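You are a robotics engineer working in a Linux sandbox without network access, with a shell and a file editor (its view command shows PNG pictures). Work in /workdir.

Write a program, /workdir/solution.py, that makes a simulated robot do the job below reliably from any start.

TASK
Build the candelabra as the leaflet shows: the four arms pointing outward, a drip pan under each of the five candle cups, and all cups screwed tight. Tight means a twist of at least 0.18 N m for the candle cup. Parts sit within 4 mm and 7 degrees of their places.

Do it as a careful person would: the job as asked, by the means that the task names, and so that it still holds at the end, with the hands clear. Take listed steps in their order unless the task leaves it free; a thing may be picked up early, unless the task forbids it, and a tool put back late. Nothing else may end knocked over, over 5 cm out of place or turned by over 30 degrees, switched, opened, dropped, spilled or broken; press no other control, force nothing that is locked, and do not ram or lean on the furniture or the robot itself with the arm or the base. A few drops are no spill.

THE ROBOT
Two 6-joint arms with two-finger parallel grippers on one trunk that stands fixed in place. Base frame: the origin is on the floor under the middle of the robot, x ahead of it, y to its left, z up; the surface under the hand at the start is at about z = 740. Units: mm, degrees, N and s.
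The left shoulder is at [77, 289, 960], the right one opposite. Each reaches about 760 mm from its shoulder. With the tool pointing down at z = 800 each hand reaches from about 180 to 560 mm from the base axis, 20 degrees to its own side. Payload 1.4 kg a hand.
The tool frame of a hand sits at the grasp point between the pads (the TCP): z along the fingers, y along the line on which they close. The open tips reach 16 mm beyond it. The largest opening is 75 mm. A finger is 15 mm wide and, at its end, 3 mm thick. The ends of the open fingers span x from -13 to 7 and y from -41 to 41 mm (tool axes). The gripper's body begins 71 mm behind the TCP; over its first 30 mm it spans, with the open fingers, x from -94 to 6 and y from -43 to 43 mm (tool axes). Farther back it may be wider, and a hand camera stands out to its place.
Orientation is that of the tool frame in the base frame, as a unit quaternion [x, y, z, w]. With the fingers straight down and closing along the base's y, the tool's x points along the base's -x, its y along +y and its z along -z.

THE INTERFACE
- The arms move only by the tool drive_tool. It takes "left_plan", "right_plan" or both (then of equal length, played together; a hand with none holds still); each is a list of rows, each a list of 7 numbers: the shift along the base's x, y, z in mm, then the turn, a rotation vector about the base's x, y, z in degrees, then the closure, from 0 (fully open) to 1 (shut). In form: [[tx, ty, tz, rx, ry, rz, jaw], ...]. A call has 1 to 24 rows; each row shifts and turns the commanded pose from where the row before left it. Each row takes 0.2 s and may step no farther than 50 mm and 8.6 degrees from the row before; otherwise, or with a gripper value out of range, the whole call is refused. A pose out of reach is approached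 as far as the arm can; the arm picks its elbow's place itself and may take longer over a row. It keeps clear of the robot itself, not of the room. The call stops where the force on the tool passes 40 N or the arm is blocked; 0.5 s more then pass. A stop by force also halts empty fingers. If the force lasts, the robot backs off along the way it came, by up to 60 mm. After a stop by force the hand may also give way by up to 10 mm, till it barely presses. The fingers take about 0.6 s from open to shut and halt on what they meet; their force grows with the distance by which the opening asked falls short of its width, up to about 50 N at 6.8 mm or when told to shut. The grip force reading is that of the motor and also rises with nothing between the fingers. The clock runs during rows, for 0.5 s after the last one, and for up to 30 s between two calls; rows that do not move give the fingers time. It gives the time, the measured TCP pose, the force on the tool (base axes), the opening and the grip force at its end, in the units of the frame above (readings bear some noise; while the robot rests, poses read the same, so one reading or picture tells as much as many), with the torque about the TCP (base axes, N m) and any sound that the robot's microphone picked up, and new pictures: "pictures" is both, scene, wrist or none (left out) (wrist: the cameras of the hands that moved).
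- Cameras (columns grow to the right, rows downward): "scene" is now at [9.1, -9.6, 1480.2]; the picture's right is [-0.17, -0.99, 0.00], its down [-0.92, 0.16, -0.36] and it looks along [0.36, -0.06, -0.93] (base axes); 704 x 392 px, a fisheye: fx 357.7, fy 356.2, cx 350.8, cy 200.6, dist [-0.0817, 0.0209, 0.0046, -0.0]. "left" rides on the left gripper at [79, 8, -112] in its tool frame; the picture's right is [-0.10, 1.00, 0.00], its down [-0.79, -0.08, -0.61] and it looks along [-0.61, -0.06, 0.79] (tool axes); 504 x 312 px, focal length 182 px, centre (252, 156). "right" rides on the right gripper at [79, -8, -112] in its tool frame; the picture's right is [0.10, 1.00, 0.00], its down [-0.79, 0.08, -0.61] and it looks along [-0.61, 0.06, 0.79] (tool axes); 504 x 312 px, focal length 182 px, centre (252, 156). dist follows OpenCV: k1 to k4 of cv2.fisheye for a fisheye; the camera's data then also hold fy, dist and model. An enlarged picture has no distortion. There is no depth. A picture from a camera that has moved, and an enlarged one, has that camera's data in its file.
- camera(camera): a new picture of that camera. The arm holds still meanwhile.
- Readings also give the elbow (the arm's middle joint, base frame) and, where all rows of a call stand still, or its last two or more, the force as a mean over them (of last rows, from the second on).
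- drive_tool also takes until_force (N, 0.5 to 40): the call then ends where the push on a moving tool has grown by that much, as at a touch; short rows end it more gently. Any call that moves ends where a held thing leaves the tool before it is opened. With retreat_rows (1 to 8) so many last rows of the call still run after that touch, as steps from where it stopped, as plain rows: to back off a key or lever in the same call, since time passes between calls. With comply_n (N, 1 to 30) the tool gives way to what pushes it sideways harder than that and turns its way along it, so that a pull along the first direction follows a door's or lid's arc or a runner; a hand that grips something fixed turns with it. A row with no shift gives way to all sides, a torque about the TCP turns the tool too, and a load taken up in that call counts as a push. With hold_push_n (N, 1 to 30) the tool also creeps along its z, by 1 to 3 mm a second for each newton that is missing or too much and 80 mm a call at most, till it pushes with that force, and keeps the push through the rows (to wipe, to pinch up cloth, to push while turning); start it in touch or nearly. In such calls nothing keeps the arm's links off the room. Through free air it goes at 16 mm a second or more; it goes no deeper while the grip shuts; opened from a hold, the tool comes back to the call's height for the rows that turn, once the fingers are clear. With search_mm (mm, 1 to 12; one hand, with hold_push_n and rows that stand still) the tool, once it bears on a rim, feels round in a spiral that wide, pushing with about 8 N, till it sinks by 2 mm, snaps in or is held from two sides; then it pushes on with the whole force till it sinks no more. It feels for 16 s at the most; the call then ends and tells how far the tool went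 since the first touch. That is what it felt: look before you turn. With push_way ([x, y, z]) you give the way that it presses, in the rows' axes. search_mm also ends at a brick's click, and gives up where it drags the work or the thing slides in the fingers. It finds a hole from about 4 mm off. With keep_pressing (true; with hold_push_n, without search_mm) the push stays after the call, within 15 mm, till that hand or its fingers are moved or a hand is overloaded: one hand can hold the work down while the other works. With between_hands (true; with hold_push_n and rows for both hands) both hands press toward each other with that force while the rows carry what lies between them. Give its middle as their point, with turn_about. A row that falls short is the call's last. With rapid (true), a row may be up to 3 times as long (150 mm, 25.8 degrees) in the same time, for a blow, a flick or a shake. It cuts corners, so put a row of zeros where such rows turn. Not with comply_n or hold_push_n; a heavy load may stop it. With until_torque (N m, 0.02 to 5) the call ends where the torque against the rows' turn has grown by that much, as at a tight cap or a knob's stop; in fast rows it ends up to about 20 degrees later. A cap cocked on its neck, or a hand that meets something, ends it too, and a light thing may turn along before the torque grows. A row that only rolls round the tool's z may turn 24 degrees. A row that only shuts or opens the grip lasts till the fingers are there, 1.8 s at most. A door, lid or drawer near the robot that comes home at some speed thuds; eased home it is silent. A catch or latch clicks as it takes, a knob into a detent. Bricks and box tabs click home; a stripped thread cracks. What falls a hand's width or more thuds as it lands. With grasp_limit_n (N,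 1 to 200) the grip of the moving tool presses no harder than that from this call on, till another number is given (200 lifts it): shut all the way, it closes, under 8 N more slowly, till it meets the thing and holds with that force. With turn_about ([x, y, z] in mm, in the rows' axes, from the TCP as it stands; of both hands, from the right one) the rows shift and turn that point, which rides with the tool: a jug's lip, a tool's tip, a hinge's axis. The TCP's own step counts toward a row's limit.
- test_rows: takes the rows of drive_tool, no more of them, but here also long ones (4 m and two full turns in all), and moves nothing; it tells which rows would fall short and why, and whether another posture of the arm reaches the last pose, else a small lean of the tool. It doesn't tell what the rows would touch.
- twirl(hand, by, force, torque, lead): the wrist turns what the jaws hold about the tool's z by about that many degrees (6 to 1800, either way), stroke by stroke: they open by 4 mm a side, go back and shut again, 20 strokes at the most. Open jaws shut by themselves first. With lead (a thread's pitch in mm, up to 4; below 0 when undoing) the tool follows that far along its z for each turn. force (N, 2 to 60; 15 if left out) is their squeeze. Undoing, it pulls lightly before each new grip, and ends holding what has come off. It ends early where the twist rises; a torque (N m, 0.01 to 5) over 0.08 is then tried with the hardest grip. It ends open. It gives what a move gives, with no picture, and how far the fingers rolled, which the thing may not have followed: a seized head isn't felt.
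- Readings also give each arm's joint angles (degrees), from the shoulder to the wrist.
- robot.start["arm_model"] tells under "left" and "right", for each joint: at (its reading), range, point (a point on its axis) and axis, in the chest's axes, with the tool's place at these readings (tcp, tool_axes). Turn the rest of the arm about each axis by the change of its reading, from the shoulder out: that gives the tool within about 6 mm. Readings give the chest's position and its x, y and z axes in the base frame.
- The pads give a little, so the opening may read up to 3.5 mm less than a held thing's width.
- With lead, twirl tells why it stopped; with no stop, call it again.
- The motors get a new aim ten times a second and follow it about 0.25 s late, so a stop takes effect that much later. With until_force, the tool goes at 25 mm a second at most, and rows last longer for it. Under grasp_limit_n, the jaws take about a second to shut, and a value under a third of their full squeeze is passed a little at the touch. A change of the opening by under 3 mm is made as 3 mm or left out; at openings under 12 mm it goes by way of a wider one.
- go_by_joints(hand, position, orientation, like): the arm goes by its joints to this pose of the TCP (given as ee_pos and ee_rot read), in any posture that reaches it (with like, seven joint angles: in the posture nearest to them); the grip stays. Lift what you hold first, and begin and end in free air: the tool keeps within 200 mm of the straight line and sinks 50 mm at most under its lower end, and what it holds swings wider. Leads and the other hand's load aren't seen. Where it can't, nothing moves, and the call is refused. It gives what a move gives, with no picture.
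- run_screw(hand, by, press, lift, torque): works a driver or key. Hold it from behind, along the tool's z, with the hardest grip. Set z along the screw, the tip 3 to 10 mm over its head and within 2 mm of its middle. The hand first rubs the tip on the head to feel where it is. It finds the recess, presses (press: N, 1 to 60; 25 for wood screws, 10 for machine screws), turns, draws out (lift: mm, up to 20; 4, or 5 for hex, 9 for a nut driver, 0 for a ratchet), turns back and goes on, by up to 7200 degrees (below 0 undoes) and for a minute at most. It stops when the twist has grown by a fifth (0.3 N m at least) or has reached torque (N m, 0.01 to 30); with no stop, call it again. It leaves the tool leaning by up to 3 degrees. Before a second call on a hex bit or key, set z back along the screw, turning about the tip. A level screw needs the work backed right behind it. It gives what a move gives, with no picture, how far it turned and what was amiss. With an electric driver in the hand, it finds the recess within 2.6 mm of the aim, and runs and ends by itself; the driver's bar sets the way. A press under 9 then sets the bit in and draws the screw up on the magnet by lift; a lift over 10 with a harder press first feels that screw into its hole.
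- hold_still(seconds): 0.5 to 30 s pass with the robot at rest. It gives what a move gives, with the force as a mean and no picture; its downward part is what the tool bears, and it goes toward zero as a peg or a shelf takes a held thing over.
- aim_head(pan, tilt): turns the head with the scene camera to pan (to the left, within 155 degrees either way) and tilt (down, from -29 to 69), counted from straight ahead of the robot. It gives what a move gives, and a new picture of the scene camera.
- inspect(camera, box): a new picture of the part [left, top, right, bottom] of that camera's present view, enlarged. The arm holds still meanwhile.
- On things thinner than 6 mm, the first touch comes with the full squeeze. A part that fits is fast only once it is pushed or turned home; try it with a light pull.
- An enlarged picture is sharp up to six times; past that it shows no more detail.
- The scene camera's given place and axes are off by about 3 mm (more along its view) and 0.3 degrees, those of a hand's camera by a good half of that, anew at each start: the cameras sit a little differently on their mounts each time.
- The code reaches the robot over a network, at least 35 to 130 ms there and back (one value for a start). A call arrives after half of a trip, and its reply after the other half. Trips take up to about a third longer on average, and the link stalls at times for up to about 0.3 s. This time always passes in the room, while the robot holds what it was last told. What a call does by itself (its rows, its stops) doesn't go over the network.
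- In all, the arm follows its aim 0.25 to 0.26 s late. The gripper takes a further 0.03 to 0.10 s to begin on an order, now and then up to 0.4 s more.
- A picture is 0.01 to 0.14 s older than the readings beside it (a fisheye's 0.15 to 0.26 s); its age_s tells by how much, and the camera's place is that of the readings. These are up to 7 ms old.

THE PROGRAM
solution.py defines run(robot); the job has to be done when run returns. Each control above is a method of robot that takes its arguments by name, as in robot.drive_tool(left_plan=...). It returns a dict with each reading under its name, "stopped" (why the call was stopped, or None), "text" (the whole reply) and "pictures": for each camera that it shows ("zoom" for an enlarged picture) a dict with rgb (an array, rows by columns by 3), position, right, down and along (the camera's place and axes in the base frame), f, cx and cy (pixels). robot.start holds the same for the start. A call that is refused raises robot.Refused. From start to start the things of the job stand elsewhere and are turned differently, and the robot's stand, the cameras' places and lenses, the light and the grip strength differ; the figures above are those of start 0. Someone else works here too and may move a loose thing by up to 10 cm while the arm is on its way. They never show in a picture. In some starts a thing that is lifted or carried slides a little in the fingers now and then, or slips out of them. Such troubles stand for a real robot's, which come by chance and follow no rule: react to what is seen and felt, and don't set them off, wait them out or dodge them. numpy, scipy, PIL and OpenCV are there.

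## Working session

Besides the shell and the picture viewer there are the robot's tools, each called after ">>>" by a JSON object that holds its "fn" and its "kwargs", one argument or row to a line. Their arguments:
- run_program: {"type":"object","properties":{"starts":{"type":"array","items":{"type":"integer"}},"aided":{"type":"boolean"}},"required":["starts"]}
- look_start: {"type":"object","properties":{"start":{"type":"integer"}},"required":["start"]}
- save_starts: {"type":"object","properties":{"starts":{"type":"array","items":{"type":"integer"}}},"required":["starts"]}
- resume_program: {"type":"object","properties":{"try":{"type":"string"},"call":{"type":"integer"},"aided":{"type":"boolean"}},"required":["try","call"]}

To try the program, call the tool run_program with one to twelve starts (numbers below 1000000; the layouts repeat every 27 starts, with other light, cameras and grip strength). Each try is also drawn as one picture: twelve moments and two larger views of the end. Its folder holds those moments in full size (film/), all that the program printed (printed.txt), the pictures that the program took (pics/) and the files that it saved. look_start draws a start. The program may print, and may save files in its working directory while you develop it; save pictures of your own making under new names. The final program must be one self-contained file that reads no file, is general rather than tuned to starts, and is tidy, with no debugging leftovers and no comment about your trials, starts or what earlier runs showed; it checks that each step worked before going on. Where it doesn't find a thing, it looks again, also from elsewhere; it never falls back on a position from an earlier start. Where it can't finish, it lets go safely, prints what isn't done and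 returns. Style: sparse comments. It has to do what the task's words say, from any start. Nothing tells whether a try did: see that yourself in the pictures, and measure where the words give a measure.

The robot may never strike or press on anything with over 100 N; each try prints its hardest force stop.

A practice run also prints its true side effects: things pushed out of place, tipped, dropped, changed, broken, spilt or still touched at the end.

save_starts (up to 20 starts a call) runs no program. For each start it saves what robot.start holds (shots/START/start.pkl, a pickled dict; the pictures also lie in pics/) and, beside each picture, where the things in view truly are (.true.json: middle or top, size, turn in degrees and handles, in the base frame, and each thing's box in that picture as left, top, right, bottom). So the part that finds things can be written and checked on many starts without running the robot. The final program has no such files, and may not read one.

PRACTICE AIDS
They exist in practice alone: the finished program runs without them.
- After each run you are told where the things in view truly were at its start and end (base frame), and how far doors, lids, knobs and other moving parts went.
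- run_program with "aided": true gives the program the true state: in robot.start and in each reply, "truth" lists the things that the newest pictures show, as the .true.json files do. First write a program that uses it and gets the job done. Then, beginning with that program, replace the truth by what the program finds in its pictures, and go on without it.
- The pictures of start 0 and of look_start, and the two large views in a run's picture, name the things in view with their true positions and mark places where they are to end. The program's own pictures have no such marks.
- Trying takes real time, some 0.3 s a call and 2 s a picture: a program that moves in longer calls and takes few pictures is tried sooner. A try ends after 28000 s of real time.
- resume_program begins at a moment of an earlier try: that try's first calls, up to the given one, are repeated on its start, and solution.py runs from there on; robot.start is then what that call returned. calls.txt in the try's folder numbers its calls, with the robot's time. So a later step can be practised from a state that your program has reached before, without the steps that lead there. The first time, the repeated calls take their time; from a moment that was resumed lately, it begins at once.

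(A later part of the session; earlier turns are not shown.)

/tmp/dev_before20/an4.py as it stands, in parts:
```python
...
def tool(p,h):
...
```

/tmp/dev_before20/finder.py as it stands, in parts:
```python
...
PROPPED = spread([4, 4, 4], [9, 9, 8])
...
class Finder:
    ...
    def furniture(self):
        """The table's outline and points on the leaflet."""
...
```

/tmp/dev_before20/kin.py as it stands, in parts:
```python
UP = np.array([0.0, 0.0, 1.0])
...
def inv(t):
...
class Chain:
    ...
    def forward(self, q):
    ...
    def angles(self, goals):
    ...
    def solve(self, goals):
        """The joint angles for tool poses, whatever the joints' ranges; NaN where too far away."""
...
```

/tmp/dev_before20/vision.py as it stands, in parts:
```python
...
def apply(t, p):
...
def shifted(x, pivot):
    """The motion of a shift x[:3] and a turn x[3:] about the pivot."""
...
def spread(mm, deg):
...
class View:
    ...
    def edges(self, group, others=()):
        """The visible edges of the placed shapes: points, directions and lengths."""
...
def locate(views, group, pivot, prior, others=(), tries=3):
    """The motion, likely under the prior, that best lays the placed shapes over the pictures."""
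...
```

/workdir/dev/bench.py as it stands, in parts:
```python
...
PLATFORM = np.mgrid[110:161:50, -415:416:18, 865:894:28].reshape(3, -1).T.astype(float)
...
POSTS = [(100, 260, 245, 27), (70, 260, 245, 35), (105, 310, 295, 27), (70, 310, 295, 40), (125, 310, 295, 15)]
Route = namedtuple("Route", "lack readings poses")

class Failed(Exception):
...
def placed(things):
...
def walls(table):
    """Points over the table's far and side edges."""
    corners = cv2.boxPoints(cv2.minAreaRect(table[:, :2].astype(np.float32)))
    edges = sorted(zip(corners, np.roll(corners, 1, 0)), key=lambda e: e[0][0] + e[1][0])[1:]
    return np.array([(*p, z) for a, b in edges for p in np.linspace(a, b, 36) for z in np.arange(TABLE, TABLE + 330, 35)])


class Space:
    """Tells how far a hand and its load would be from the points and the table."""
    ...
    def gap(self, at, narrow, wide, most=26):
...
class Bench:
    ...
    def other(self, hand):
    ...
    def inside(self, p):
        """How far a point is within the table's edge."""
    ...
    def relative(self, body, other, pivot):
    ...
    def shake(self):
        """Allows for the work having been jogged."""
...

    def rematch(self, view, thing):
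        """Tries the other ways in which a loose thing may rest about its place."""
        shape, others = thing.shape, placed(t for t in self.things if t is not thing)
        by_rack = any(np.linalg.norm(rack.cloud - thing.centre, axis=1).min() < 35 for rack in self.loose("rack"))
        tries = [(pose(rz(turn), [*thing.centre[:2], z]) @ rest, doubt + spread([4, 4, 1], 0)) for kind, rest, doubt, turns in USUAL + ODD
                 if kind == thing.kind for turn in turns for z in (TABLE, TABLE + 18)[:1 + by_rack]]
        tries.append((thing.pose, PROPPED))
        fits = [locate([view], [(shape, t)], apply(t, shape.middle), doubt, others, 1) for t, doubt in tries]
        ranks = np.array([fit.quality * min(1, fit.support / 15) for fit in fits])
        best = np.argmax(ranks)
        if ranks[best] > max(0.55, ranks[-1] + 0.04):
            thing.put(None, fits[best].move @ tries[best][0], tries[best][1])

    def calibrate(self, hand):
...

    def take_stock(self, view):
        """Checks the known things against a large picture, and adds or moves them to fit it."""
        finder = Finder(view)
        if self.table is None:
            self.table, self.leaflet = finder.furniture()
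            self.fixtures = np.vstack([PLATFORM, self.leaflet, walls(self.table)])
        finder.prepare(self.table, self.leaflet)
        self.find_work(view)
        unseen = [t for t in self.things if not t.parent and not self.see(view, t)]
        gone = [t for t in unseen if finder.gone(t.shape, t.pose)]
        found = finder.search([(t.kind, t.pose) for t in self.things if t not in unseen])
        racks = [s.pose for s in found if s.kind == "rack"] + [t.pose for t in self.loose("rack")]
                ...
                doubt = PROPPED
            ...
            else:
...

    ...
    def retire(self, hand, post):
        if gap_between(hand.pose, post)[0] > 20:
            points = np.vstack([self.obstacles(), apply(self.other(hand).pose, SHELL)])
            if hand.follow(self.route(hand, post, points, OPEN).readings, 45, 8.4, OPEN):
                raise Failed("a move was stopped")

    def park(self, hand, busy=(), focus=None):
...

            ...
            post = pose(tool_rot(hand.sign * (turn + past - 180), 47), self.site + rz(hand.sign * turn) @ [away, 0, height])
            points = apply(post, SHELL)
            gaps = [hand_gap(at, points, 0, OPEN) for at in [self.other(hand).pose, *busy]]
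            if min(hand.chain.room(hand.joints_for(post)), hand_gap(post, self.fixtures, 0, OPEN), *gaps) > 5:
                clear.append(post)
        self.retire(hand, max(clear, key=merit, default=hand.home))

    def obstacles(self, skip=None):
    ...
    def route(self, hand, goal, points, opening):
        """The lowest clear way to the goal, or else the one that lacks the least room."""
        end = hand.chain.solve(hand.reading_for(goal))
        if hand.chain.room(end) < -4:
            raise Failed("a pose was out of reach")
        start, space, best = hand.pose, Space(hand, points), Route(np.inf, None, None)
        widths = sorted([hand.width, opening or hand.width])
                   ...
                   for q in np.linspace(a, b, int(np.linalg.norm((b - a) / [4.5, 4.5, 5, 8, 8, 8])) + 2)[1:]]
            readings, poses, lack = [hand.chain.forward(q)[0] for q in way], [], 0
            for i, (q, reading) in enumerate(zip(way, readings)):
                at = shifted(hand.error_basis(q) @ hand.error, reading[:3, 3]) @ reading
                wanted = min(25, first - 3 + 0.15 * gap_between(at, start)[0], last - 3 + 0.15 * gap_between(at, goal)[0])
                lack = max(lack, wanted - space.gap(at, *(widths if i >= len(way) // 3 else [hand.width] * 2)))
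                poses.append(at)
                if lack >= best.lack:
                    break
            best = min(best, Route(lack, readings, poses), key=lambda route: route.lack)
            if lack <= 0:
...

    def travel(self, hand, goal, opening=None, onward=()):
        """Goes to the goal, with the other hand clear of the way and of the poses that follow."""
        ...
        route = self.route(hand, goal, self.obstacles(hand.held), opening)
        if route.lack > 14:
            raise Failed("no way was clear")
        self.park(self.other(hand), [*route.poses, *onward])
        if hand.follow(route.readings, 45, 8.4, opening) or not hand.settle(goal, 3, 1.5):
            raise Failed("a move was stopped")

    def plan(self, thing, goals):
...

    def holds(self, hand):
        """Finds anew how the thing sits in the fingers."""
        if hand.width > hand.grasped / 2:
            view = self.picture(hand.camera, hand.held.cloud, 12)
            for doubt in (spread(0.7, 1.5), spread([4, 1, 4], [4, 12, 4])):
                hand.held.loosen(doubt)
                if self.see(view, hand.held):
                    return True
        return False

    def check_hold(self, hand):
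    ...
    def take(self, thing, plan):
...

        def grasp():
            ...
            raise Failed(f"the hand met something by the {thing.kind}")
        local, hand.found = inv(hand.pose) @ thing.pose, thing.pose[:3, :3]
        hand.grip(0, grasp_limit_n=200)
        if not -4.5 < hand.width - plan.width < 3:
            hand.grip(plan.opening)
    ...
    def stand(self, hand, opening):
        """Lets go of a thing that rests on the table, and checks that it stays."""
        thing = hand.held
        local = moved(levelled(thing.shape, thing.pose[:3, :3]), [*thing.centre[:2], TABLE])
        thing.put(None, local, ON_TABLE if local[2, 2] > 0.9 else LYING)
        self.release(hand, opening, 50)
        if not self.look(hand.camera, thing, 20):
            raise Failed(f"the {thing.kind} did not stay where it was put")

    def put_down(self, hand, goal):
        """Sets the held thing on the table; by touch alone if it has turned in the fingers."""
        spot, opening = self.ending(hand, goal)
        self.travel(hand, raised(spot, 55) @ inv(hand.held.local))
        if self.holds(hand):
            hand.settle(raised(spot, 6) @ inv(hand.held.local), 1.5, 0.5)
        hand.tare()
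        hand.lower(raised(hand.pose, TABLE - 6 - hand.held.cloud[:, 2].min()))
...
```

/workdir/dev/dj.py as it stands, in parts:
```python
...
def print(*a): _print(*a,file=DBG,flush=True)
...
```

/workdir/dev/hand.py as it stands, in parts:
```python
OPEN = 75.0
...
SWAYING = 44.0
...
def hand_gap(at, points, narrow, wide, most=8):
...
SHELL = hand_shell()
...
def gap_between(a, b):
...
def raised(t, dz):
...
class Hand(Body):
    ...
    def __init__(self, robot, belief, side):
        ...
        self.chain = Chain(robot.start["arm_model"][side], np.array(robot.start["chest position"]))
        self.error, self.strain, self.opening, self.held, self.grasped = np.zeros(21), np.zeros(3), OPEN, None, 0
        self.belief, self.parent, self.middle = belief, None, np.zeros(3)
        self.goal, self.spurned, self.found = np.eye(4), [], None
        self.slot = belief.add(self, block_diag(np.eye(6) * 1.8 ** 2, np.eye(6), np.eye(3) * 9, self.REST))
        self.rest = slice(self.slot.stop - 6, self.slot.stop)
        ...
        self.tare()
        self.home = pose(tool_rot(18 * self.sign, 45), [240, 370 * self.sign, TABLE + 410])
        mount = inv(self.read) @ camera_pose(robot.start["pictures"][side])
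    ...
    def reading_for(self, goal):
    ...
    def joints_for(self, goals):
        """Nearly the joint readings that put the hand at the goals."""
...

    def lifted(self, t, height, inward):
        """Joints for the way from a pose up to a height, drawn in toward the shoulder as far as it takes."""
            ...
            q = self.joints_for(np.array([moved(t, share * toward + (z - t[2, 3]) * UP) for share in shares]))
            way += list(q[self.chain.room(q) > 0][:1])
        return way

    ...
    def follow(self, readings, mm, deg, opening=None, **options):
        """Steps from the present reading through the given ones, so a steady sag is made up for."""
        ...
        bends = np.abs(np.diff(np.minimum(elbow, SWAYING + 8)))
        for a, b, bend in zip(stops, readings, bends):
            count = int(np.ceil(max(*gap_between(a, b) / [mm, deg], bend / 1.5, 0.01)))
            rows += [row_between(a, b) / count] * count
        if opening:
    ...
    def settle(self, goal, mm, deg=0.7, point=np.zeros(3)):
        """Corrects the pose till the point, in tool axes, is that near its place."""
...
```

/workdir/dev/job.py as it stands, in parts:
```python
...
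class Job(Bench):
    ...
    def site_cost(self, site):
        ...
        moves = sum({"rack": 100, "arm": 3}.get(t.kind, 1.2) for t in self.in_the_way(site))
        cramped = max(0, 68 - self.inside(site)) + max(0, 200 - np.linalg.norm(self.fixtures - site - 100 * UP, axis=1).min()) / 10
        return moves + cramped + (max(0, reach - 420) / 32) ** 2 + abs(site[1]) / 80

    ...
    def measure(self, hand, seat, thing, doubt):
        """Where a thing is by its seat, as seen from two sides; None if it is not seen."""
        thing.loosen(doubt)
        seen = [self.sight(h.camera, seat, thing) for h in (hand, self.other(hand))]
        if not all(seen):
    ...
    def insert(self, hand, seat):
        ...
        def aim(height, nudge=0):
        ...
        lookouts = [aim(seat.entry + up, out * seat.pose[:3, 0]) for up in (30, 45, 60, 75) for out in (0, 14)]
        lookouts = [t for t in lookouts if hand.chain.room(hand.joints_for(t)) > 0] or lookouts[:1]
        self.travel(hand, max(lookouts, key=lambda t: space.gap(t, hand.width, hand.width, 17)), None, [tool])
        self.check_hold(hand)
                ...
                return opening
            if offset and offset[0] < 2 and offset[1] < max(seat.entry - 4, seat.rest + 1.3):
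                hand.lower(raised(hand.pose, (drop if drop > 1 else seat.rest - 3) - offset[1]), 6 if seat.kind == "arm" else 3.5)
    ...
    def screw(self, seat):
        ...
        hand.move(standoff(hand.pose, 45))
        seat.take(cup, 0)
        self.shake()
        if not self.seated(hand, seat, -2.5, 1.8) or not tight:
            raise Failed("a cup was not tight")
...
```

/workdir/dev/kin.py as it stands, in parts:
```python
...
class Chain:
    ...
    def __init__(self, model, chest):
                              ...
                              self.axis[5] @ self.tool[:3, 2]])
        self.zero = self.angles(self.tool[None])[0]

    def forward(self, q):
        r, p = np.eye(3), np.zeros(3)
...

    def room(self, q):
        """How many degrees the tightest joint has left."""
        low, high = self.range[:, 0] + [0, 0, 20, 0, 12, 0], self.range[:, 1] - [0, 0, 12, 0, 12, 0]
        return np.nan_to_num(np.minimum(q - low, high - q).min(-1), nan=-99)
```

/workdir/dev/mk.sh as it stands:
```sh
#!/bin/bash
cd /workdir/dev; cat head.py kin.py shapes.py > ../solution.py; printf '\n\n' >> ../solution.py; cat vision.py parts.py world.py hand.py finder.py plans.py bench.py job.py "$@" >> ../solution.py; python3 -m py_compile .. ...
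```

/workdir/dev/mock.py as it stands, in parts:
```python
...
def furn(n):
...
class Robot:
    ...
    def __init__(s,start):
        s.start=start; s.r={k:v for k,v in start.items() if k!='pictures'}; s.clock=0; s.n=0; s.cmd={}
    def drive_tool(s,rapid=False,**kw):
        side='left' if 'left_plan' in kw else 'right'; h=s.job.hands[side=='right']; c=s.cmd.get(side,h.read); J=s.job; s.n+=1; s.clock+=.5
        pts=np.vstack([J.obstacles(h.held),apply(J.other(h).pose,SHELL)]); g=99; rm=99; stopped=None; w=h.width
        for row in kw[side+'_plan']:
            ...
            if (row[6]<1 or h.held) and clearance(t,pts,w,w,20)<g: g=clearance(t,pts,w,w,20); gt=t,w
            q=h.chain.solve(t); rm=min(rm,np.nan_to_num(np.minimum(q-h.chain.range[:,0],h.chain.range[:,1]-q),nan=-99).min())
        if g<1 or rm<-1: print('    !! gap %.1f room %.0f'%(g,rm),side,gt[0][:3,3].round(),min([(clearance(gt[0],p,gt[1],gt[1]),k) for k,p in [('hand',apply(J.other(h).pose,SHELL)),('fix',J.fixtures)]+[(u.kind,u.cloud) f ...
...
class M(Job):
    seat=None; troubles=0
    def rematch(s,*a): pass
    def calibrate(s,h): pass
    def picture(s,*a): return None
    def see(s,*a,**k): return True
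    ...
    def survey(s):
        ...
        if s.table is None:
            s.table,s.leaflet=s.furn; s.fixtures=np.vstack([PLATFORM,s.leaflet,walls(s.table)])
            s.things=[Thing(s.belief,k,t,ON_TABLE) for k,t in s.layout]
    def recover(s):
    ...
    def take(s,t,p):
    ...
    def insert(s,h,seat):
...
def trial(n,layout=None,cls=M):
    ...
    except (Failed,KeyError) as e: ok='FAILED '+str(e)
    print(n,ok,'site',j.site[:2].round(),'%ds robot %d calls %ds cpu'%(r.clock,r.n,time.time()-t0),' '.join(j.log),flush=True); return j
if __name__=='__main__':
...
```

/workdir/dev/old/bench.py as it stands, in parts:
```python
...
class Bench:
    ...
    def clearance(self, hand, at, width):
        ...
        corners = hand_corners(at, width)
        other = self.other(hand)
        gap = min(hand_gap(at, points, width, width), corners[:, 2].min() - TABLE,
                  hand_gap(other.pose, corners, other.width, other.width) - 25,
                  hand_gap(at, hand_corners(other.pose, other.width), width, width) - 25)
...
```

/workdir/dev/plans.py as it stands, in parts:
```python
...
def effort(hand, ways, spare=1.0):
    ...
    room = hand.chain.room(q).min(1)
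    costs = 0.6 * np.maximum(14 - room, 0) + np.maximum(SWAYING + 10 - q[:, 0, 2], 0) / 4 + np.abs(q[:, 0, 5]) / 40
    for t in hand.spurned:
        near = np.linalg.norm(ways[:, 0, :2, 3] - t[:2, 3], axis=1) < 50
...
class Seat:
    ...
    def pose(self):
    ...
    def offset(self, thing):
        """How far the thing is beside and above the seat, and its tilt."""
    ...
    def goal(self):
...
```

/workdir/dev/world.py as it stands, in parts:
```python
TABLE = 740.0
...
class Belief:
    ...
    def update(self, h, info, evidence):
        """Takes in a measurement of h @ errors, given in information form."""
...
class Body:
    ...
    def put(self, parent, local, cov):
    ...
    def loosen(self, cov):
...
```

```bash
cd /workdir/dev; cat > /tmp/ed.py <<'E'
def sub(fn,a,b,n=1):
    s=open('/workdir/dev/'+fn).read()
    assert s.count(a)>=1,(fn,a)
    assert n==0 or s.count(a)==n,(fn,a,s.count(a))
    open('/workdir/dev/'+fn,'w').write(s.replace(a,b))
E
cat > /tmp/e1.py <<'E'
exec(open('/tmp/ed.py').read())
sub('kin.py','''        self.zero = self.angles(self.tool[None])[0]
''','''        self.zero = self.angles(self.tool[None])[0]
        self.wall = 1000.0
''')
sub('kin.py','''    def room(self, q):
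        """How many degrees the tightest joint has left."""
        low, high = self.range[:, 0] + [0, 0, 20, 0, 12, 0], self.range[:, 1] - [0, 0, 12, 0, 12, 0]
        return np.nan_to_num(np.minimum(q - low, high - q).min(-1), nan=-99)
''','''    def limb(self, q):
        """Where the shoulder, the elbow and the wrist are."""
        yaw, upper, bend = np.moveaxis(np.radians(self.zero + self.sense * (q - self.at))[..., :3], -1, 0)
        steps = [self.links[0] + 0 * yaw, abs(self.links[1]) * np.exp(-1j * upper), abs(self.links[2]) * np.exp(-1j * (upper + bend))]
        plane = np.cumsum(steps, 0)
        return self.point[0] + np.stack([plane.real * np.cos(yaw), plane.real * np.sin(yaw), plane.imag], -1)

    def room(self, q):
        """How many degrees are left to the tightest joint, or till the elbow nears a wall at its side."""
        low, high = self.range[:, 0] + [0, 0, 20, 0, 12, 0], self.range[:, 1] - [0, 0, 12, 0, 12, 0]
        aside = self.limb(q)[1, ..., 1] * np.sign(self.point[0, 1])
        return np.nan_to_num(np.minimum(np.minimum(q - low, high - q).min(-1), (self.wall - 45 - aside) / 3), nan=-99)
''')
sub('hand.py','[240, 370 * self.sign, TABLE + 410]','[240, 352 * self.sign, TABLE + 410]')
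sub('hand.py','''        self.error, self.strain, self.opening, self.held, self.grasped = np.zeros(21), np.zeros(3), OPEN, None, 0
''','''        self.error, self.strain, self.opening = np.zeros(21), np.zeros(3), OPEN
        self.held, self.grasped, self.pinch, self.found = None, 0, None, None
''')
sub('hand.py','''        self.goal, self.spurned, self.found = np.eye(4), [], None
''','''        self.goal, self.spurned = np.eye(4), []
''')
sub('hand.py','''    def lifted(self, t, height, inward):''','''    def reaches(self, goal):
        return self.chain.room(self.chain.solve(self.reading_for(goal))) > -4

    def bulk(self, at):
        """Points round the hand at a pose and round its arm."""
        joints = self.chain.limb(self.joints_for(at))
        line = np.linspace(joints[:2], joints[1:], 8).reshape(-1, 1, 3)
        return np.vstack([apply(at, SHELL), *(line + 62 * np.vstack([np.eye(3), -np.eye(3)]))])

    def lifted(self, t, height, inward):''')
sub('hand.py','''            way += list(q[self.chain.room(q) > 0][:1])
''','''            q = q[self.chain.room(q) > 0]
            way += [*q[q[:, 2] > SWAYING + 3], *q][:1]
''')
sub('plans.py','''    costs = 0.6 * np.maximum(14 - room, 0) + np.maximum(SWAYING + 10 - q[:, 0, 2], 0) / 4 + np.abs(q[:, 0, 5]) / 40
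''','''    stretch = np.maximum(SWAYING + 10 - q[:, 0, 2], 0) + np.maximum(SWAYING - q[..., 2].min(1), 0)
    costs = 0.6 * np.maximum(14 - room, 0) + stretch / 4 + np.abs(q[:, 0, 5]) / 40
''')
sub('bench.py','''    """Points over the table's far and side edges."""
    corners = cv2.boxPoints(cv2.minAreaRect(table[:, :2].astype(np.float32)))
''','''    """Points over the table's far edge, and over its side edges up to the robot."""
    corners = cv2.boxPoints(cv2.minAreaRect(table[:, :2].astype(np.float32)))
    corners[np.argsort(corners[:, 0])[:2], 0] = 100
''')
sub('bench.py','''            self.table, self.leaflet = finder.furniture()
            self.fixtures = np.vstack([PLATFORM, self.leaflet, walls(self.table)])
''','''            self.furnish(*finder.furniture())
''')
sub('bench.py','''    def take_stock(self, view):''','''    def furnish(self, table, leaflet):
        self.table, self.leaflet, self.fixtures = table, leaflet, np.vstack([PLATFORM, leaflet, walls(table)])
        for hand in self.hands:
            hand.chain.wall = max(400, (hand.sign * table[:, 1]).max())

    def take_stock(self, view):''')
sub('bench.py','''            points = np.vstack([self.obstacles(), apply(self.other(hand).pose, SHELL)])
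''','''            other = self.other(hand)
            points = np.vstack([self.obstacles(), other.bulk(other.pose)])
''')
sub('bench.py','''            points = apply(post, SHELL)
            gaps = [hand_gap(at, points, 0, OPEN) for at in [self.other(hand).pose, *busy]]
            if min(hand.chain.room(hand.joints_for(post)), hand_gap(post, self.fixtures, 0, OPEN), *gaps) > 5:
                clear.append(post)
''','''            if hand.chain.room(hand.joints_for(post)) > 5 and hand_gap(post, self.fixtures, 0, OPEN) > 5:
                points = hand.bulk(post)
                clear += [post] * all(hand_gap(at, points, 0, OPEN) > 5 for at in [self.other(hand).pose, *busy])
''')
sub('bench.py','''        end = hand.chain.solve(hand.reading_for(goal))
        if hand.chain.room(end) < -4:
            raise Failed("a pose was out of reach")
''','''        if not hand.reaches(goal):
            raise Failed("a pose was out of reach")
        end = hand.chain.solve(hand.reading_for(goal))
''')
sub('bench.py','''        shape, others = thing.shape, placed(t for t in self.things if t is not thing)
        by_rack''','''        by_rack''')
sub('bench.py','''        tries.append((thing.pose, PROPPED))
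        fits = [locate([view], [(shape, t)], apply(t, shape.middle), doubt, others, 1) for t, doubt in tries]
        ranks = np.array([fit.quality * min(1, fit.support / 15) for fit in fits])
        best = np.argmax(ranks)
        if ranks[best] > max(0.55, ranks[-1] + 0.04):
            thing.put(None, fits[best].move @ tries[best][0], tries[best][1])
''','''        if better := self.better_pose(view, thing, [(thing.pose, PROPPED), *tries]):
            thing.put(None, *better)
''')
sub('bench.py','''    def rematch(self, view, thing):''','''    def better_pose(self, view, thing, tries):
        """Of the tries, each a pose and a doubt, one that fits the picture clearly better than the first."""
        shape, others = thing.shape, placed(t for t in self.things if t is not thing)
        view.at = view.camera.pose
        fits = [locate([view], [(shape, t)], apply(t, shape.middle), doubt, others, 1) for t, doubt in tries]
        ranks = np.array([fit.quality * min(1, fit.support / 15) for fit in fits])
        best = np.argmax(ranks)
        return (fits[best].move @ tries[best][0], tries[best][1]) if ranks[best] > max(0.55, ranks[0] + 0.04) else None

    def rematch(self, view, thing):''')
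sub('bench.py','''        if hand.width > hand.grasped / 2:
            view = self.picture(hand.camera, hand.held.cloud, 12)
            for doubt in (spread(0.7, 1.5), spread([4, 1, 4], [4, 12, 4])):
                hand.held.loosen(doubt)
                if self.see(view, hand.held):
                    return True
        return False
''','''        thing = hand.held
        for camera in (hand.camera, self.other(hand).camera, self.scene)[:3 * (hand.width > hand.grasped / 2)]:
            view = self.picture(camera, thing.cloud, 12)
            self.jog(thing, spread(0.7, 1.5))
            if self.see(view, thing, least=0.7):
                return True
            pinch, across = apply(thing.pose, thing.parent.pinch), hand.pose[:3, 1]
            slides = [shifted(np.r_[0, 0, 0, np.radians(turn) * across], pinch) @ thing.pose for turn in range(-32, 33, 8)]
            if better := self.better_pose(view, thing, [(thing.pose, spread(1, 1.5)), *((t, spread(3, 4)) for t in slides)]):
                thing.put(hand, inv(hand.pose) @ better[0], spread(2, 3))
            if self.see(view, thing):
                return True
        return False
'''.replace('thing.parent.pinch','hand.pinch'))
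sub('bench.py','''    def holds(self, hand):''','''    def jog(self, thing, doubt):
        """Allows for a thing having moved; a held one stays midway between the pads."""
        thing.loosen(doubt)
        for hand in (h for h in self.hands if h.held is thing):
            pinch, across = apply(thing.pose, hand.pinch), np.r_[hand.pose[:3, 1], 0, 0, 0]
            info = np.outer(across, across) / 0.15 ** 2
            self.belief.update(self.relative(thing, hand, pinch)[0], info, info[:, :3] @ (hand.pose[:3, 3] - pinch))

    def holds(self, hand):''')
sub('bench.py','''        local, hand.found = inv(hand.pose) @ thing.pose, thing.pose[:3, :3]
''','''        local, hand.found = inv(hand.pose) @ thing.pose, thing.pose[:3, :3]
        hand.pinch = apply(inv(thing.pose) @ grasp(), 8 * UP)
''')
sub('job.py','''        thing.loosen(doubt)
        seen = [''','''        self.jog(thing, doubt)
        seen = [''')
sub('job.py','''        lookouts = [t for t in lookouts if hand.chain.room(hand.joints_for(t)) > 0] or lookouts[:1]
''','''        lookouts = [t for t in lookouts if hand.reaches(raised(t, 6))] or [aim(seat.entry + 20)]
''')
sub('job.py','''            if offset and offset[0] < 2 and offset[1]''','''            if offset and offset[0] < (2.2 if seat.rest else 4.5) and offset[1]''')
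sub('job.py','''        seat.take(cup, 0)
        self.shake()
''','''        seat.take(cup, 0)
''')
sub('job.py','''        cramped = max(0, 68 - self.inside(site)) + max(0, 200 - np.linalg.norm(self.fixtures - site - 100 * UP, axis=1).min()) / 10
        return moves + cramped +''','''        cramped = max(0, 200 - np.linalg.norm(self.fixtures - site - 100 * UP, axis=1).min()) / 10
        brink = max(0, 68 - self.inside(site)) + max(0, 130 - self.inside(site)) / 35
        return moves + cramped + brink +''')
sub('mock.py','''            s.table,s.leaflet=s.furn; s.fixtures=np.vstack([PLATFORM,s.leaflet,walls(s.table)])
''','''            s.furnish(*s.furn)
''')
sub('mock.py','apply(J.other(h).pose,SHELL)','J.other(h).bulk(J.other(h).pose)',0)
sub('mock.py','''    def rematch(s,*a): pass
''','''    def rematch(s,*a): pass
    def jog(s,*a): pass
''')
sub('mock.py','''q=h.chain.solve(t); rm=''','''q=h.chain.solve(t); s.low=min(s.low,q[2]); rm=min(rm,(h.chain.wall-35-h.sign*h.chain.limb(q)[1,1])); rm=''')
sub('mock.py','s.n=0; s.cmd={}','s.n=0; s.cmd={}; s.low=99')
sub('mock.py','''print(n,ok,'site',''','''print(n,ok,'el %.0f'%r.low,'site',''')
E
python3 /tmp/e1.py; cat > /tmp/t.py <<'E'
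import sys; sys.path.insert(0,'/workdir/dev')
from mock import *
f,start=furn(5); r=Robot(start); j=M(r)
for h in j.hands: print(h.chain.limb(h.q).round(), start[h.side+'_elbow'], h.chain.forward(h.q)[1][:4].round())
print(j.hands[1].chain.limb(np.array([24.4,-51.7,130.4,56.3,77.6,-10.7])))
E
python3 /tmp/t.py; (python3 mock.py 0 1 2 3 4 5 6 7 8 9 > /tmp/o1.txt 2>&1 & python3 mock.py 10 11 12 13 14 15 16 17 18 19 > /tmp/o2.txt 2>&1; wait); cat /tmp/o1.txt /tmp/o2.txt | cut -c1-420
```

```text
[[  80.  297.  960.]
 [  89.  296. 1224.]
 [ 338.  264. 1203.]] [88.9, 295.9, 1224.0] [[  60.  300.  919.]
 [  80.  297.  960.]
 [  89.  296. 1224.]
 [ 338.  264. 1203.]]
[[  74. -286.  960.]
 [ 132. -229. 1211.]
 [ 312.  -52. 1204.]] [132.0, -228.8, 1211.2] [[  60. -300.  919.]
 [  74. -286.  960.]
 [ 132. -229. 1211.]
 [ 312.  -52. 1204.]]
[[  78.22 -291.83  960.2 ]
 [-110.43 -377.41 1123.81]
 [  97.66 -283.01 1230.71]]
0 ok el 44 site [375. -15.] 908s robot 573 calls 44s cpu panR15/3> beadL30/6> footR40/2 stemL40/6v48 beadL35/2v8 hubL25/2 armR30/3 armL15/3 armL20/7* armL25/10 neckR20/5 panR15/0 cupR15/4 (r 10 170) panR15/0 panR15/0 panR20/1 panR15/1 cupR10/3 (r 10 170) cupR25/5 (r 10 170) cupL15/6 (l 10 170) cupL35/7 (l 10 170)
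1 ok el 43 site [375.  15.] 892s robot 567 calls 42s cpu panR15/5> panR15/5> footR40/2 stemL40/6v48 beadL35/2v8 hubL20/2 armL15/2 armL30/4 armL30/11 armL10/13* neckL20/5 panR15/0 cupR20/4 (l 10 170) panR15/0 panR15/0 panR15/0 panR30/4 cupR10/3 (r 10 170) cupR15/4 (r 10 170) cupR15/5 (r 10 170) cupR25/6 (l 10 170)
    !! gap -3.2 room 1 right [ 269. -232. 1132.] hand from [ 182. -239. 1035.] to [ 435. -229. 1098.] other [314. -23. 916.] ['armL30/8'] ['watch', 'park', 'retire', 'follow']
2 ok el 35 site [360.  15.] 1004s robot 620 calls 66s cpu panR15/4> panR15/4> armL20/9> cupL10/4> footL40/2 stemL45/8v40 beadL35/2v8 hubL25/2 armL30/3 armL15/4 armL30/8 armR20/10 neckL20/4 panR15/0 cupL15/4 (l 10 170) panR15/0 panR15/0 panR15/0 panR25/6 cupL10/5 (l 10 170) cupR15/5 (r 10 170) cupR5/7 (r 10 170) cupR50/13 (r 10 170)
3 ok el 40 site [360.  -0.] 940s robot 595 calls 49s cpu panR15/5> panR15/4> panR15/5> cupR10/4> footR40/2 stemL45/6v40 beadL35/2v8 hubL40/9*v8 armL30/3 armR10/9 armL20/11 armL20/11 neckL20/5 panR15/0 cupR15/4 (r 10 170) panR15/0 panR15/0 panL15/0 panR15/0 cupR15/4 (r 10 170) cupR15/4 (r 10 170) cupR10/5 (r 10 170) cupR35/9 (l 10 170)
4 ok el 47 site [360. -15.] 903s robot 583 calls 40s cpu panR15/4> panL15/5> neckR20/10> footR40/2 stemL40/7v48 beadL35/2v8 hubL20/2 armL30/3 armL15/4 armL15/7 armR25/7 neckR20/4 panR15/0 cupR15/4 (r 10 170) panL15/0 panR15/1 panR15/1 panR20/1 cupR10/4 (r 10 170) cupR10/4 (r 10 170) cupR15/4 (r 10 170) cupR20/5 (l 10 170)
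5 ok el 47 site [360.  30.] 979s robot 609 calls 62s cpu panR15/4> cupR10/5> cupL10/6> cupL10/7> footL40/2 stemL45/6v40 beadL35/2v8 hubL20/2 armL30/5 armL15/5 armL15/8 armL15/14 neckL20/4 panR15/0 cupL15/4 (l 10 170) panL15/0 panR15/0 panR15/0 panL5/9* cupR10/3 (r 10 170) cupL10/3 (l 10 170) cupR15/6 (r 10 170) cupR20/7 (r 10 170)
6 ok el 46 site [360.  15.] 943s robot 603 calls 51s cpu panR15/5> panR15/4> panL15/4> cupR10/6> footR40/2 stemR40/6v48 beadR35/2v8 hubL25/2 armL15/2 armR30/3 armL30/4 armR25/11 neckL20/4 panR15/0 cupR15/4 (r 10 160) panR15/0 panR15/0 panR15/0 panL15/0 cupR10/4 (r 10 170) cupR15/4 (r 10 170) cupR25/6 (l 10 170) cupL5/15* (l 10 170)
7 ok el 38 site [435. -15.] 889s robot 565 calls 32s cpu panL20/6> stemL40/6> footR45/2 stemL45/6v40 beadL35/2v8 hubL30/3 armR20/7 armL25/12 armR20/12 armL50/24 neckL20/4 panR20/1 cupR20/5 (r 30 140) panL15/0 panR15/0 panR30/3 panR40/4 cupR10/4 (r 10 170) cupR15/4 (r 10 160) cupR20/5 (r 25 140) cupR35/8 (l 30 140)
8 ok el 45 site [390.  15.] 959s robot 599 calls 42s cpu panR15/4> panL15/4> beadR30/6> footL40/2 stemR45/6v40 beadR35/2v8 hubL20/2 armL15/2 armL30/7 armR35/12 armL40/16 neckL30/7 panL15/0 cupR20/5 (l 10 160) panR15/0 panR15/0 panR15/1 panR25/2 cupR10/4 (r 10 170) cupR15/4 (r 10 170) cupR30/6 (l 10 170) cupR45/11 (l 10 170)
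9 ok el 45 site [360.  30.] 878s robot 555 calls 42s cpu panR15/4> footL40/2 stemR45/6v40 beadL35/2v8 hubL40/9v8 armL30/4 armL15/7 armL15/9 armL15/26 neckL20/4 panR15/0 cupL15/4 (l 10 170) panL15/0 panR15/0 panR20/1 panL30/3 cupR10/3 (r 10 170) cupR20/4 (r 10 170) cupR35/7 (r 10 170) cupR35/10 (l 10 170)
10 ok el 42 site [375.  -0.] 907s robot 578 calls 34s cpu panL15/5> cupR10/5> cupR10/5> footR40/2 stemL40/6v48 beadL35/2v8 hubL50/15 armL15/4 armL30/5 armL20/7* armL20/11 neckL25/6 panR15/0 cupR15/4 (r 10 160) panR15/0 panR15/0 panL15/0 panR15/0 cupR10/4 (r 10 170) cupR15/4 (r 10 170) cupR30/6 (r 10 170) cupL40/8 (l 10 170)
11 ok el 26 site [375. -60.] 897s robot 570 calls 40s cpu armR20/6> armR20/11> footR40/1 stemR45/6v40 beadL35/2v8 hubL50/14 armR30/3 armL20/5 armR30/5 armL30/12 neckL20/4 panR15/0 cupR15/4 (r 10 170) panR15/0 panR15/0 panR20/1 panR25/2 cupR10/3 (r 10 170) cupR10/4 (r 10 170) cupR10/4 (r 10 170) cupR40/9 (r 20 150)
12 ok el 47 site [360.   0.] 977s robot 620 calls 44s cpu panL15/4> panR15/4> cupR10/5> cupR10/6> cupR10/5> footL40/2 stemR40/6v48 beadL35/2v8 hubL20/2 armL15/3 armL30/4 armL15/6 armL20/11 neckL20/5 panL15/0 cupR15/4 (r 10 170) panR15/0 panR15/0 panL15/0 panR10/8 cupR10/4 (r 10 170) cupR15/4 (r 10 170) cupR15/4 (r 10 170) cupR35/9 (l 10 170)
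13 ok el 42 site [360. -15.] 874s robot 554 calls 42s cpu panR15/5> footR40/2 stemR45/6v40 beadR35/2v8 hubL20/2 armL30/3 armL20/6 armR45/10 armL45/16 neckL20/5 panR15/0 cupR15/4 (r 10 170) panR15/0 panR15/0 panR15/0 panR15/1 cupR10/4 (r 10 170) cupR30/6 (r 10 170) cupR30/6 (r 10 170) cupR30/7 (l 10 170)
14 ok el 43 site [375.   0.] 933s robot 591 calls 44s cpu panR15/5> cupR10/5> cupR10/5> footL40/2 stemR45/6v40 beadR35/2v8 hubL20/2 armR30/2 armL30/3 armL15/5 armL20/7 neckL20/4 panR15/0 cupR15/4 (r 10 160) panR15/0 panR15/0 panR15/0 panR20/1 cupR10/4 (r 10 170) cupR15/4 (r 10 170) cupR20/4 (r 10 170) cupL40/10 (l 10 170)
    !! gap -2.4 room 22 left [330. 271. 985.] hand from [464. 260. 985.] to [330. 271. 985.] other [325.  71. 956.] ['cupR15/4'] ['watch', 'park', 'retire', 'follow']
15 ok el 29 site [375.  15.] 944s robot 590 calls 38s cpu panR15/5> cupR10/5> cupR15/5> footL40/2 stemR45/6v40 beadL45/18v8 hubL20/2 armL30/3 armL30/7 armL20/12 armL45/16 neckL20/4 panR15/0 cupR20/5 (l 10 170) panR15/0 panR15/0 panR30/3 panR35/4 cupR10/4 (r 10 170) cupR15/4 (r 10 170) cupR15/4 (r 10 170) cupR35/7 (l 10 170)
16 ok el 44 site [375.  -1.] 975s robot 619 calls 39s cpu panR15/4> panR15/4> panR15/4> beadL30/5> cupR10/5> footR40/2 stemL40/7v48 beadL35/2v8 hubL20/3 armL30/3 armR30/3 armL20/5 armL15/6 neckL20/4 panR15/0 cupR15/4 (r 10 160) panR15/0 panR15/0 panR15/0 panR20/1 cupR10/3 (r 10 170) cupR15/4 (r 10 170) cupR15/4 (r 10 170) cupR25/6 (l 10 170)
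    RECOVER ('no way was clear', ['advance', 'mount', 'insert', 'insert', 'travel'])
    !! gap -6.5 room 22 left [330. 271. 985.] hand from [464. 259. 985.] to [330. 271. 985.] other [323.  70. 956.] ['cupR15/4'] ['watch', 'park', 'retire', 'follow']
17 ok el 42 site [375.  15.] 948s robot 593 calls 38s cpu panR15/6> cupR10/5> footR40/2 stemL40/6v48 beadL35/2v8 hubR45/6 armL15/2 armR15/3> armR15/4 armL15/6 armL15/6 neckL20/4 panR15/0 cupR20/5 (l 10 170) panR15/0 panR15/0 panR15/1 panR25/2 cupR15/4 (r 10 170) cupR15/4 (r 10 170) cupR10/4 (r 10 170) cupR25/6 (l 10 170)
18 ok el 44 site [390.   0.] 902s robot 572 calls 43s cpu panR15/5> cupR10/3> footR40/2 stemL40/6v48 beadL35/2v8 hubL30/3 armR15/2 armL15/3 armL15/5 armL30/8 neckL20/4 panR15/0 cupL20/4 (l 20 150) panR15/0 panR15/0 panR15/1 panR25/2 cupR10/3 (r 10 170) cupR15/4 (r 10 170) cupR25/5 (r 10 160) cupR30/8 (l 10 170)
19 ok el 47 site [375.  -0.] 950s robot 608 calls 39s cpu hubL20/5> panL15/5> cupR10/4> cupR10/5> footR40/2 stemR45/6v40 beadL35/2v8 hubL20/2 armL15/2 armR15/2 armL15/5 armL45/11 neckL20/4 panL15/0 cupR15/4 (r 10 160) panR15/0 panR15/0 panR25/2 panR45/6 cupR10/4 (r 10 170) cupR15/4 (r 10 170) cupR15/4 (r 10 170) cupR25/6 (l 10 170)
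```

```bash
cd /workdir/dev; diff <(cat old20/bench.py) bench.py | head -150; cat dbg.py
```

```text
20c20
<     """Points over the table's far and side edges."""
---
>     """Points over the table's far edge, and over its side edges up to the robot."""
21a22
>     corners[np.argsort(corners[:, 0])[:2], 0] = 100
121a123,131
>     def better_pose(self, view, thing, tries):
>         """Of the tries, each a pose and a doubt, one that fits the picture clearly better than the first."""
>         shape, others = thing.shape, placed(t for t in self.things if t is not thing)
>         view.at = view.camera.pose
>         fits = [locate([view], [(shape, t)], apply(t, shape.middle), doubt, others, 1) for t, doubt in tries]
>         ranks = np.array([fit.quality * min(1, fit.support / 15) for fit in fits])
>         best = np.argmax(ranks)
>         return (fits[best].move @ tries[best][0], tries[best][1]) if ranks[best] > max(0.55, ranks[0] + 0.04) else None
> 
124d133
<         shape, others = thing.shape, placed(t for t in self.things if t is not thing)
128,133c137,138
<         tries.append((thing.pose, PROPPED))
<         fits = [locate([view], [(shape, t)], apply(t, shape.middle), doubt, others, 1) for t, doubt in tries]
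<         ranks = np.array([fit.quality * min(1, fit.support / 15) for fit in fits])
<         best = np.argmax(ranks)
<         if ranks[best] > max(0.55, ranks[-1] + 0.04):
<             thing.put(None, fits[best].move @ tries[best][0], tries[best][1])
---
>         if better := self.better_pose(view, thing, [(thing.pose, PROPPED), *tries]):
>             thing.put(None, *better)
140a146,150
>     def furnish(self, table, leaflet):
>         self.table, self.leaflet, self.fixtures = table, leaflet, np.vstack([PLATFORM, leaflet, walls(table)])
>         for hand in self.hands:
>             hand.chain.wall = max(400, (hand.sign * table[:, 1]).max())
> 
145,146c155
<             self.table, self.leaflet = finder.furniture()
<             self.fixtures = np.vstack([PLATFORM, self.leaflet, walls(self.table)])
---
>             self.furnish(*finder.furniture())
179c188,189
<             points = np.vstack([self.obstacles(), apply(self.other(hand).pose, SHELL)])
---
>             other = self.other(hand)
>             points = np.vstack([self.obstacles(), other.bulk(other.pose)])
198,201c208,210
<             points = apply(post, SHELL)
<             gaps = [hand_gap(at, points, 0, OPEN) for at in [self.other(hand).pose, *busy]]
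<             if min(hand.chain.room(hand.joints_for(post)), hand_gap(post, self.fixtures, 0, OPEN), *gaps) > 5:
<                 clear.append(post)
---
>             if hand.chain.room(hand.joints_for(post)) > 5 and hand_gap(post, self.fixtures, 0, OPEN) > 5:
>                 points = hand.bulk(post)
>                 clear += [post] * all(hand_gap(at, points, 0, OPEN) > 5 for at in [self.other(hand).pose, *busy])
209,210c218
<         end = hand.chain.solve(hand.reading_for(goal))
<         if hand.chain.room(end) < -4:
---
>         if not hand.reaches(goal):
211a220
>         end = hand.chain.solve(hand.reading_for(goal))
262a272,279
>     def jog(self, thing, doubt):
>         """Allows for a thing having moved; a held one stays midway between the pads."""
>         thing.loosen(doubt)
>         for hand in (h for h in self.hands if h.held is thing):
>             pinch, across = apply(thing.pose, hand.pinch), np.r_[hand.pose[:3, 1], 0, 0, 0]
>             info = np.outer(across, across) / 0.15 ** 2
>             self.belief.update(self.relative(thing, hand, pinch)[0], info, info[:, :3] @ (hand.pose[:3, 3] - pinch))
> 
265,270c282,293
<         if hand.width > hand.grasped / 2:
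<             view = self.picture(hand.camera, hand.held.cloud, 12)
<             for doubt in (spread(0.7, 1.5), spread([4, 1, 4], [4, 12, 4])):
<                 hand.held.loosen(doubt)
<                 if self.see(view, hand.held):
<                     return True
---
>         thing = hand.held
>         for camera in (hand.camera, self.other(hand).camera, self.scene)[:3 * (hand.width > hand.grasped / 2)]:
>             view = self.picture(camera, thing.cloud, 12)
>             self.jog(thing, spread(0.7, 1.5))
>             if self.see(view, thing, least=0.7):
>                 return True
>             pinch, across = apply(thing.pose, hand.pinch), hand.pose[:3, 1]
>             slides = [shifted(np.r_[0, 0, 0, np.radians(turn) * across], pinch) @ thing.pose for turn in range(-32, 33, 8)]
>             if better := self.better_pose(view, thing, [(thing.pose, spread(1, 1.5)), *((t, spread(3, 4)) for t in slides)]):
>                 thing.put(hand, inv(hand.pose) @ better[0], spread(2, 3))
>             if self.see(view, thing):
>                 return True
312a336
>         hand.pinch = apply(inv(thing.pose) @ grasp(), 8 * UP)
import sys,os,json,time,pickle
from ld import *
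def use(*mods):
    mods=("head",)+mods
    g=sys._getframe(1).f_globals
    for m in mods: exec(compile(open(f'/workdir/dev/{m}.py').read(),f'{m}.py','exec'),g)
def draw(view,group,others=(),im=None,k=1.0,col=(0,0,255)):
    if im is None: im=cv2.resize(view.rgb[...,::-1],None,fx=k,fy=k,interpolation=cv2.INTER_CUBIC)
    p,d,l=view.edges(group,others)
    for a,b in zip(view.project(p-d*l[:,None]*.25),view.project(p+d*l[:,None]*.25)):
        cv2.line(im,tuple(int(v) for v in ((a+.5)*k-.5)*16),tuple(int(v) for v in ((b+.5)*k-.5)*16),col,1,cv2.LINE_AA,4)
    return im
```

```bash
cd /workdir/dev; cat > /tmp/t.py <<'E'
import sys; sys.path.insert(0,'/workdir/dev')
from mock import *
class N(M):
    def route(s,hand,goal,points,opening):
        r=M.route(s,hand,goal,points,opening)
        if r.lack>8:
            sp=Space(hand,points); w=sorted([hand.width,opening or hand.width])
            print('lack %.0f'%r.lack,hand.side,hand.pose[:3,3].round(),goal[:3,3].round(),'first %.0f last %.0f'%(sp.gap(hand.pose,hand.width,hand.width),sp.gap(goal,*w)),s.log[-1:],'top',max(p[2,3] for p in r.poses).round(),len(r.poses),[round(sp.gap(p,*w)) for p in r.poses])
        return r
for n in map(int,sys.argv[1:]): trial(n,cls=N)
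E
(python3 /tmp/t.py 17 > /tmp/o1.txt 2>&1 & python3 /tmp/t.py 2 > /tmp/o2.txt 2>&1; wait); cat /tmp/o1.txt /tmp/o2.txt | cut -c1-330
```

```text
lack 17 right [ 475. -158.  826.] [413.  48. 917.] first 10 last 22 ['armR15/3'] top 1010.0 25 [24, 26, 26, 26, 26, 26, 26, 26, 26, 26, 26, 26, 26, 26, 26, 26, 26, 26, 26, 26, 26, 22, 7, 13, 22]
    RECOVER ('no way was clear', ['advance', 'mount', 'insert', 'insert', 'travel'])
    !! gap -6.5 room 22 left [330. 271. 985.] hand from [464. 259. 985.] to [330. 271. 985.] other [323.  70. 956.] ['cupR15/4'] ['watch', 'park', 'retire', 'follow']
17 ok el 42 site [375.  15.] 948s robot 593 calls 40s cpu panR15/6> cupR10/5> footR40/2 stemL40/6v48 beadL35/2v8 hubR45/6 armL15/2 armR15/3> armR15/4 armL15/6 armL15/6 neckL20/4 panR15/0 cupR20/5 (l 10 170) panR15/0 panR15/0 panR15/1 panR25/2 cupR15/4 (r 10 170) cupR15/4 (r 10 170) cupR10/4 (r 10 170) cupR25/6 (l 10 170)
lack 28 right [ 182. -239. 1035.] [ 449. -229.  985.] first 26 last 26 ['armL30/8'] top 1135.0 33 [26, 26, 26, 26, 26, 26, 22, 14, 7, 1, 3, -3, 0, 6, 12, 17, 22, 26, 26, 26, 26, 26, 26, 26, 26, 26, 26, 26, 26, 26, 26, 26, 26]
    !! gap -3.2 room 1 right [ 269. -232. 1132.] hand from [ 182. -239. 1035.] to [ 435. -229. 1098.] other [314. -23. 916.] ['armL30/8'] ['watch', 'park', 'retire', 'follow']
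lack 9 right [ 449. -229.  985.] [303. 167. 825.] first 26 last 21 ['armR20/10'] top 984.0 29 [26, 26, 26, 26, 26, 26, 26, 26, 26, 26, 26, 26, 26, 26, 26, 26, 26, 26, 26, 26, 26, 24, 16, 17, 18, 19, 17, 20, 21]
lack 9 right [303. 167. 825.] [403.  51. 916.] first 21 last 22 ['armR20/10'] top 970.0 25 [20, 17, 19, 18, 17, 16, 24, 20, 22, 26, 26, 26, 26, 26, 26, 26, 26, 26, 26, 26, 26, 26, 17, 22, 22]
lack 21 left [315. 271. 985.] [449. 259. 985.] first 21 last 26 ['panR25/6'] top 1058.0 24 [23, 25, 26, 26, 26, 26, 26, 26, 26, 26, 26, 26, 26, 26, 22, 16, 7, 4, 13, 24, 26, 26, 26, 26]
lack 12 left [449. 259. 985.] [ 322. -116.  837.] first 26 last 17 ['cupL10/5'] top 982.0 34 [26, 26, 26, 26, 26, 26, 26, 26, 26, 26, 26, 26, 26, 26, 26, 26, 26, 26, 26, 26, 26, 26, 26, 26, 26, 26, 26, 26, 21, 15, 12, 13, 15, 17]
lack 9 left [ 322. -116.  837.] [416.  65. 956.] first 17 last 26 ['cupL10/5'] top 1010.0 18 [15, 15, 17, 16, 21, 26, 26, 26, 26, 26, 26, 26, 26, 26, 26, 26, 26, 26]
2 ok el 35 site [360.  15.] 1004s robot 620 calls 62s cpu panR15/4> panR15/4> armL20/9> cupL10/4> footL40/2 stemL45/8v40 beadL35/2v8 hubL25/2 armL30/3 armL15/4 armL30/8 armR20/10 neckL20/4 panR15/0 cupL15/4 (l 10 170) panR15/0 panR15/0 panR15/0 panR25/6 cupL10/5 (l 10 170) cupR15/5 (r 10 170) cupR5/7 (r 10 170) cupR50/13 (r 10 1
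```

```bash
cd /workdir/dev; cat > /tmp/e2.py <<'E'
exec(open('/tmp/ed.py').read())
sub('bench.py','Route = namedtuple("Route", "lack readings poses")','Route = namedtuple("Route", "lack readings poses gaps", defaults=[None] * 3)')
sub('bench.py','Route(np.inf, None, None)','Route(np.inf)')
sub('bench.py','''            readings, poses, lack = [hand.chain.forward(q)[0] for q in way], [], 0
''','''            readings, poses, gaps, lack = [hand.chain.forward(q)[0] for q in way], [], [first], 0
''')
sub('bench.py','''                lack = max(lack, wanted - space.gap(at, *(widths if i >= len(way) // 3 else [hand.width] * 2)))
                poses.append(at)
''','''                poses.append(at)
                gaps.append(space.gap(at, *(widths if i >= len(way) // 3 else [hand.width] * 2)))
                lack = max(lack, wanted - gaps[-1])
''')
sub('bench.py','Route(lack, readings, poses), key','Route(lack, readings, poses, np.array(gaps)), key')
sub('bench.py','''            if hand.follow(self.route(hand, post, points, OPEN).readings, 45, 8.4, OPEN):
                raise Failed("a move was stopped")
''','''            self.run_along(hand, self.route(hand, post, points, OPEN), OPEN)
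''')
sub('bench.py','''    def travel(self, hand, goal, opening=None, onward=()):''','''    def run_along(self, hand, route, opening):
        """Follows a route, the slower the less room there is."""
        pace = np.interp(ndimage.minimum_filter1d(route.gaps, 4)[1:], [8, 25], [0.2, 1])
        if hand.follow(route.readings, 45 * pace, 8.4 * pace, opening):
            raise Failed("a move was stopped")

    def travel(self, hand, goal, opening=None, onward=()):''')
sub('bench.py','''        if route.lack > 14:
''','''        if route.lack > 10 and route.gaps.min() < 5:
''')
sub('bench.py','''        if hand.follow(route.readings, 45, 8.4, opening) or not hand.settle(goal, 3, 1.5):
            raise Failed("a move was stopped")
''','''        self.run_along(hand, route, opening)
        if not hand.settle(goal, 3, 1.5):
            raise Failed("a hand did not get to its place")
''')
sub('hand.py','''        for a, b, bend in zip(stops, readings, bends):
            count = int(np.ceil(max(*gap_between(a, b) / [mm, deg], bend / 1.5, 0.01)))
''','''        for a, b, bend, *most in zip(stops, readings, bends, mm + 0 * bends, deg + 0 * bends):
            count = int(np.ceil(max(*gap_between(a, b) / most, bend / 1.5, 0.01)))
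''')
E
python3 /tmp/e2.py; grep -n "opening" hand.py; (python3 mock2.py arm 0 8 > /tmp/o1.txt 2>&1 & python3 mock2.py arm 8 16 > /tmp/o2.txt 2>&1; wait); cat /tmp/o1.txt /tmp/o2.txt | cut -c1-250
```

```text
30:    """The pieces' faces, with the fingers swept between two openings."""
99:        self.error, self.strain, self.opening = np.zeros(21), np.zeros(3), OPEN
182:        """Plays rows, each with an opening if it has seven numbers; tells whether they were cut short."""
186:                self.opening = row[6] if len(row) > 6 else self.opening
187:                plan.append([*map(float, row[:6]), float(np.clip(1 - self.opening / OPEN, 0, 1))])
197:    def follow(self, readings, mm, deg, opening=None, **options):
205:        if opening:
206:            rows[len(rows) // 3] = np.r_[rows[len(rows) // 3], opening]
253:    def grip(self, opening, **options):
254:        return self.play([np.r_[np.zeros(6), opening]] * 2, **options)
    RECOVER ('the arm could not be taken', ['advance', 'mount', 'choose', 'make_room'])
0 arm 0 FAILED site [375. -15.] at [440.  29.] d 78 hd -35 25s cupL10/5> neckL20/8>
1 arm 1 ok site [375.  15.] at [500.  85.] d 143 hd 149 26s armL30/61*>_ armL35/30> armL30/4
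    RECOVER ('no way was clear', ['advance', 'mount', 'choose', 'prepare', 'relay', 'put_down', 'put_down', 'travel'])
2 arm 2 FAILED site [360.  15.] at [281. 101.] d 117 hd 128 4s armR4/49
    RECOVER ('the arm could not be taken', ['advance', 'mount', 'choose', 'make_room'])
3 arm 3 FAILED site [360.   0.] at [427.  98.] d 119 hd 145 17s neckL20/8>
4 arm 4 ok site [360. -15.] at [475. 183.] d 229 hd 132 37s armL11/49*>_ armL35/30> armL15/5
5 arm 5 ok site [360.  30.] at [261. 148.] d 154 hd 134 7s armL35/31> armL5/11
6 arm 6 ok site [360.  15.] at [519. 159.] d 215 hd -1 20s armL6/54>_ armL35/29> armL30/3
    RECOVER ('the arm could not be taken', ['advance', 'mount', 'choose', 'make_room'])
7 arm 7 FAILED site [435. -15.] at [640.  14.] d 207 hd -49 9s 
8 arm 8 ok site [390.  15.] at [499.  64.] d 120 hd -28 6s armL6/48*>_ armL15/22
9 arm 9 ok site [360.  30.] at [309. 150.] d 130 hd -34 7s armR30/48*>_ armR15/23
    RECOVER ('the arm could not be taken', ['advance', 'mount', 'choose', 'make_room'])
10 arm 10 FAILED site [375.   0.] at [439.  99.] d 118 hd -67 17s neckR25/10>
11 arm 11 ok site [375. -60.] at [536. -58.] d 161 hd -22 20s armR30/56>_ armL35/38> armL20/12
12 arm 12 ok site [360.   0.] at [283. 287.] d 297 hd 5 11s panL15/3> armL20/23
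    RECOVER ('the arm could not be taken', ['advance', 'mount', 'choose', 'make_room'])
13 arm 13 FAILED site [360. -15.] at [675. 136.] d 349 hd -23 7s 
14 arm 14 ok site [375.   0.] at [406. 154.] d 157 hd 179 0s armL15/23
    RECOVER ('the arm could not be taken', ['advance', 'mount', 'choose', 'make_room'])
15 arm 15 FAILED site [375.  15.] at [529.  -1.] d 155 hd 49 7s 
```

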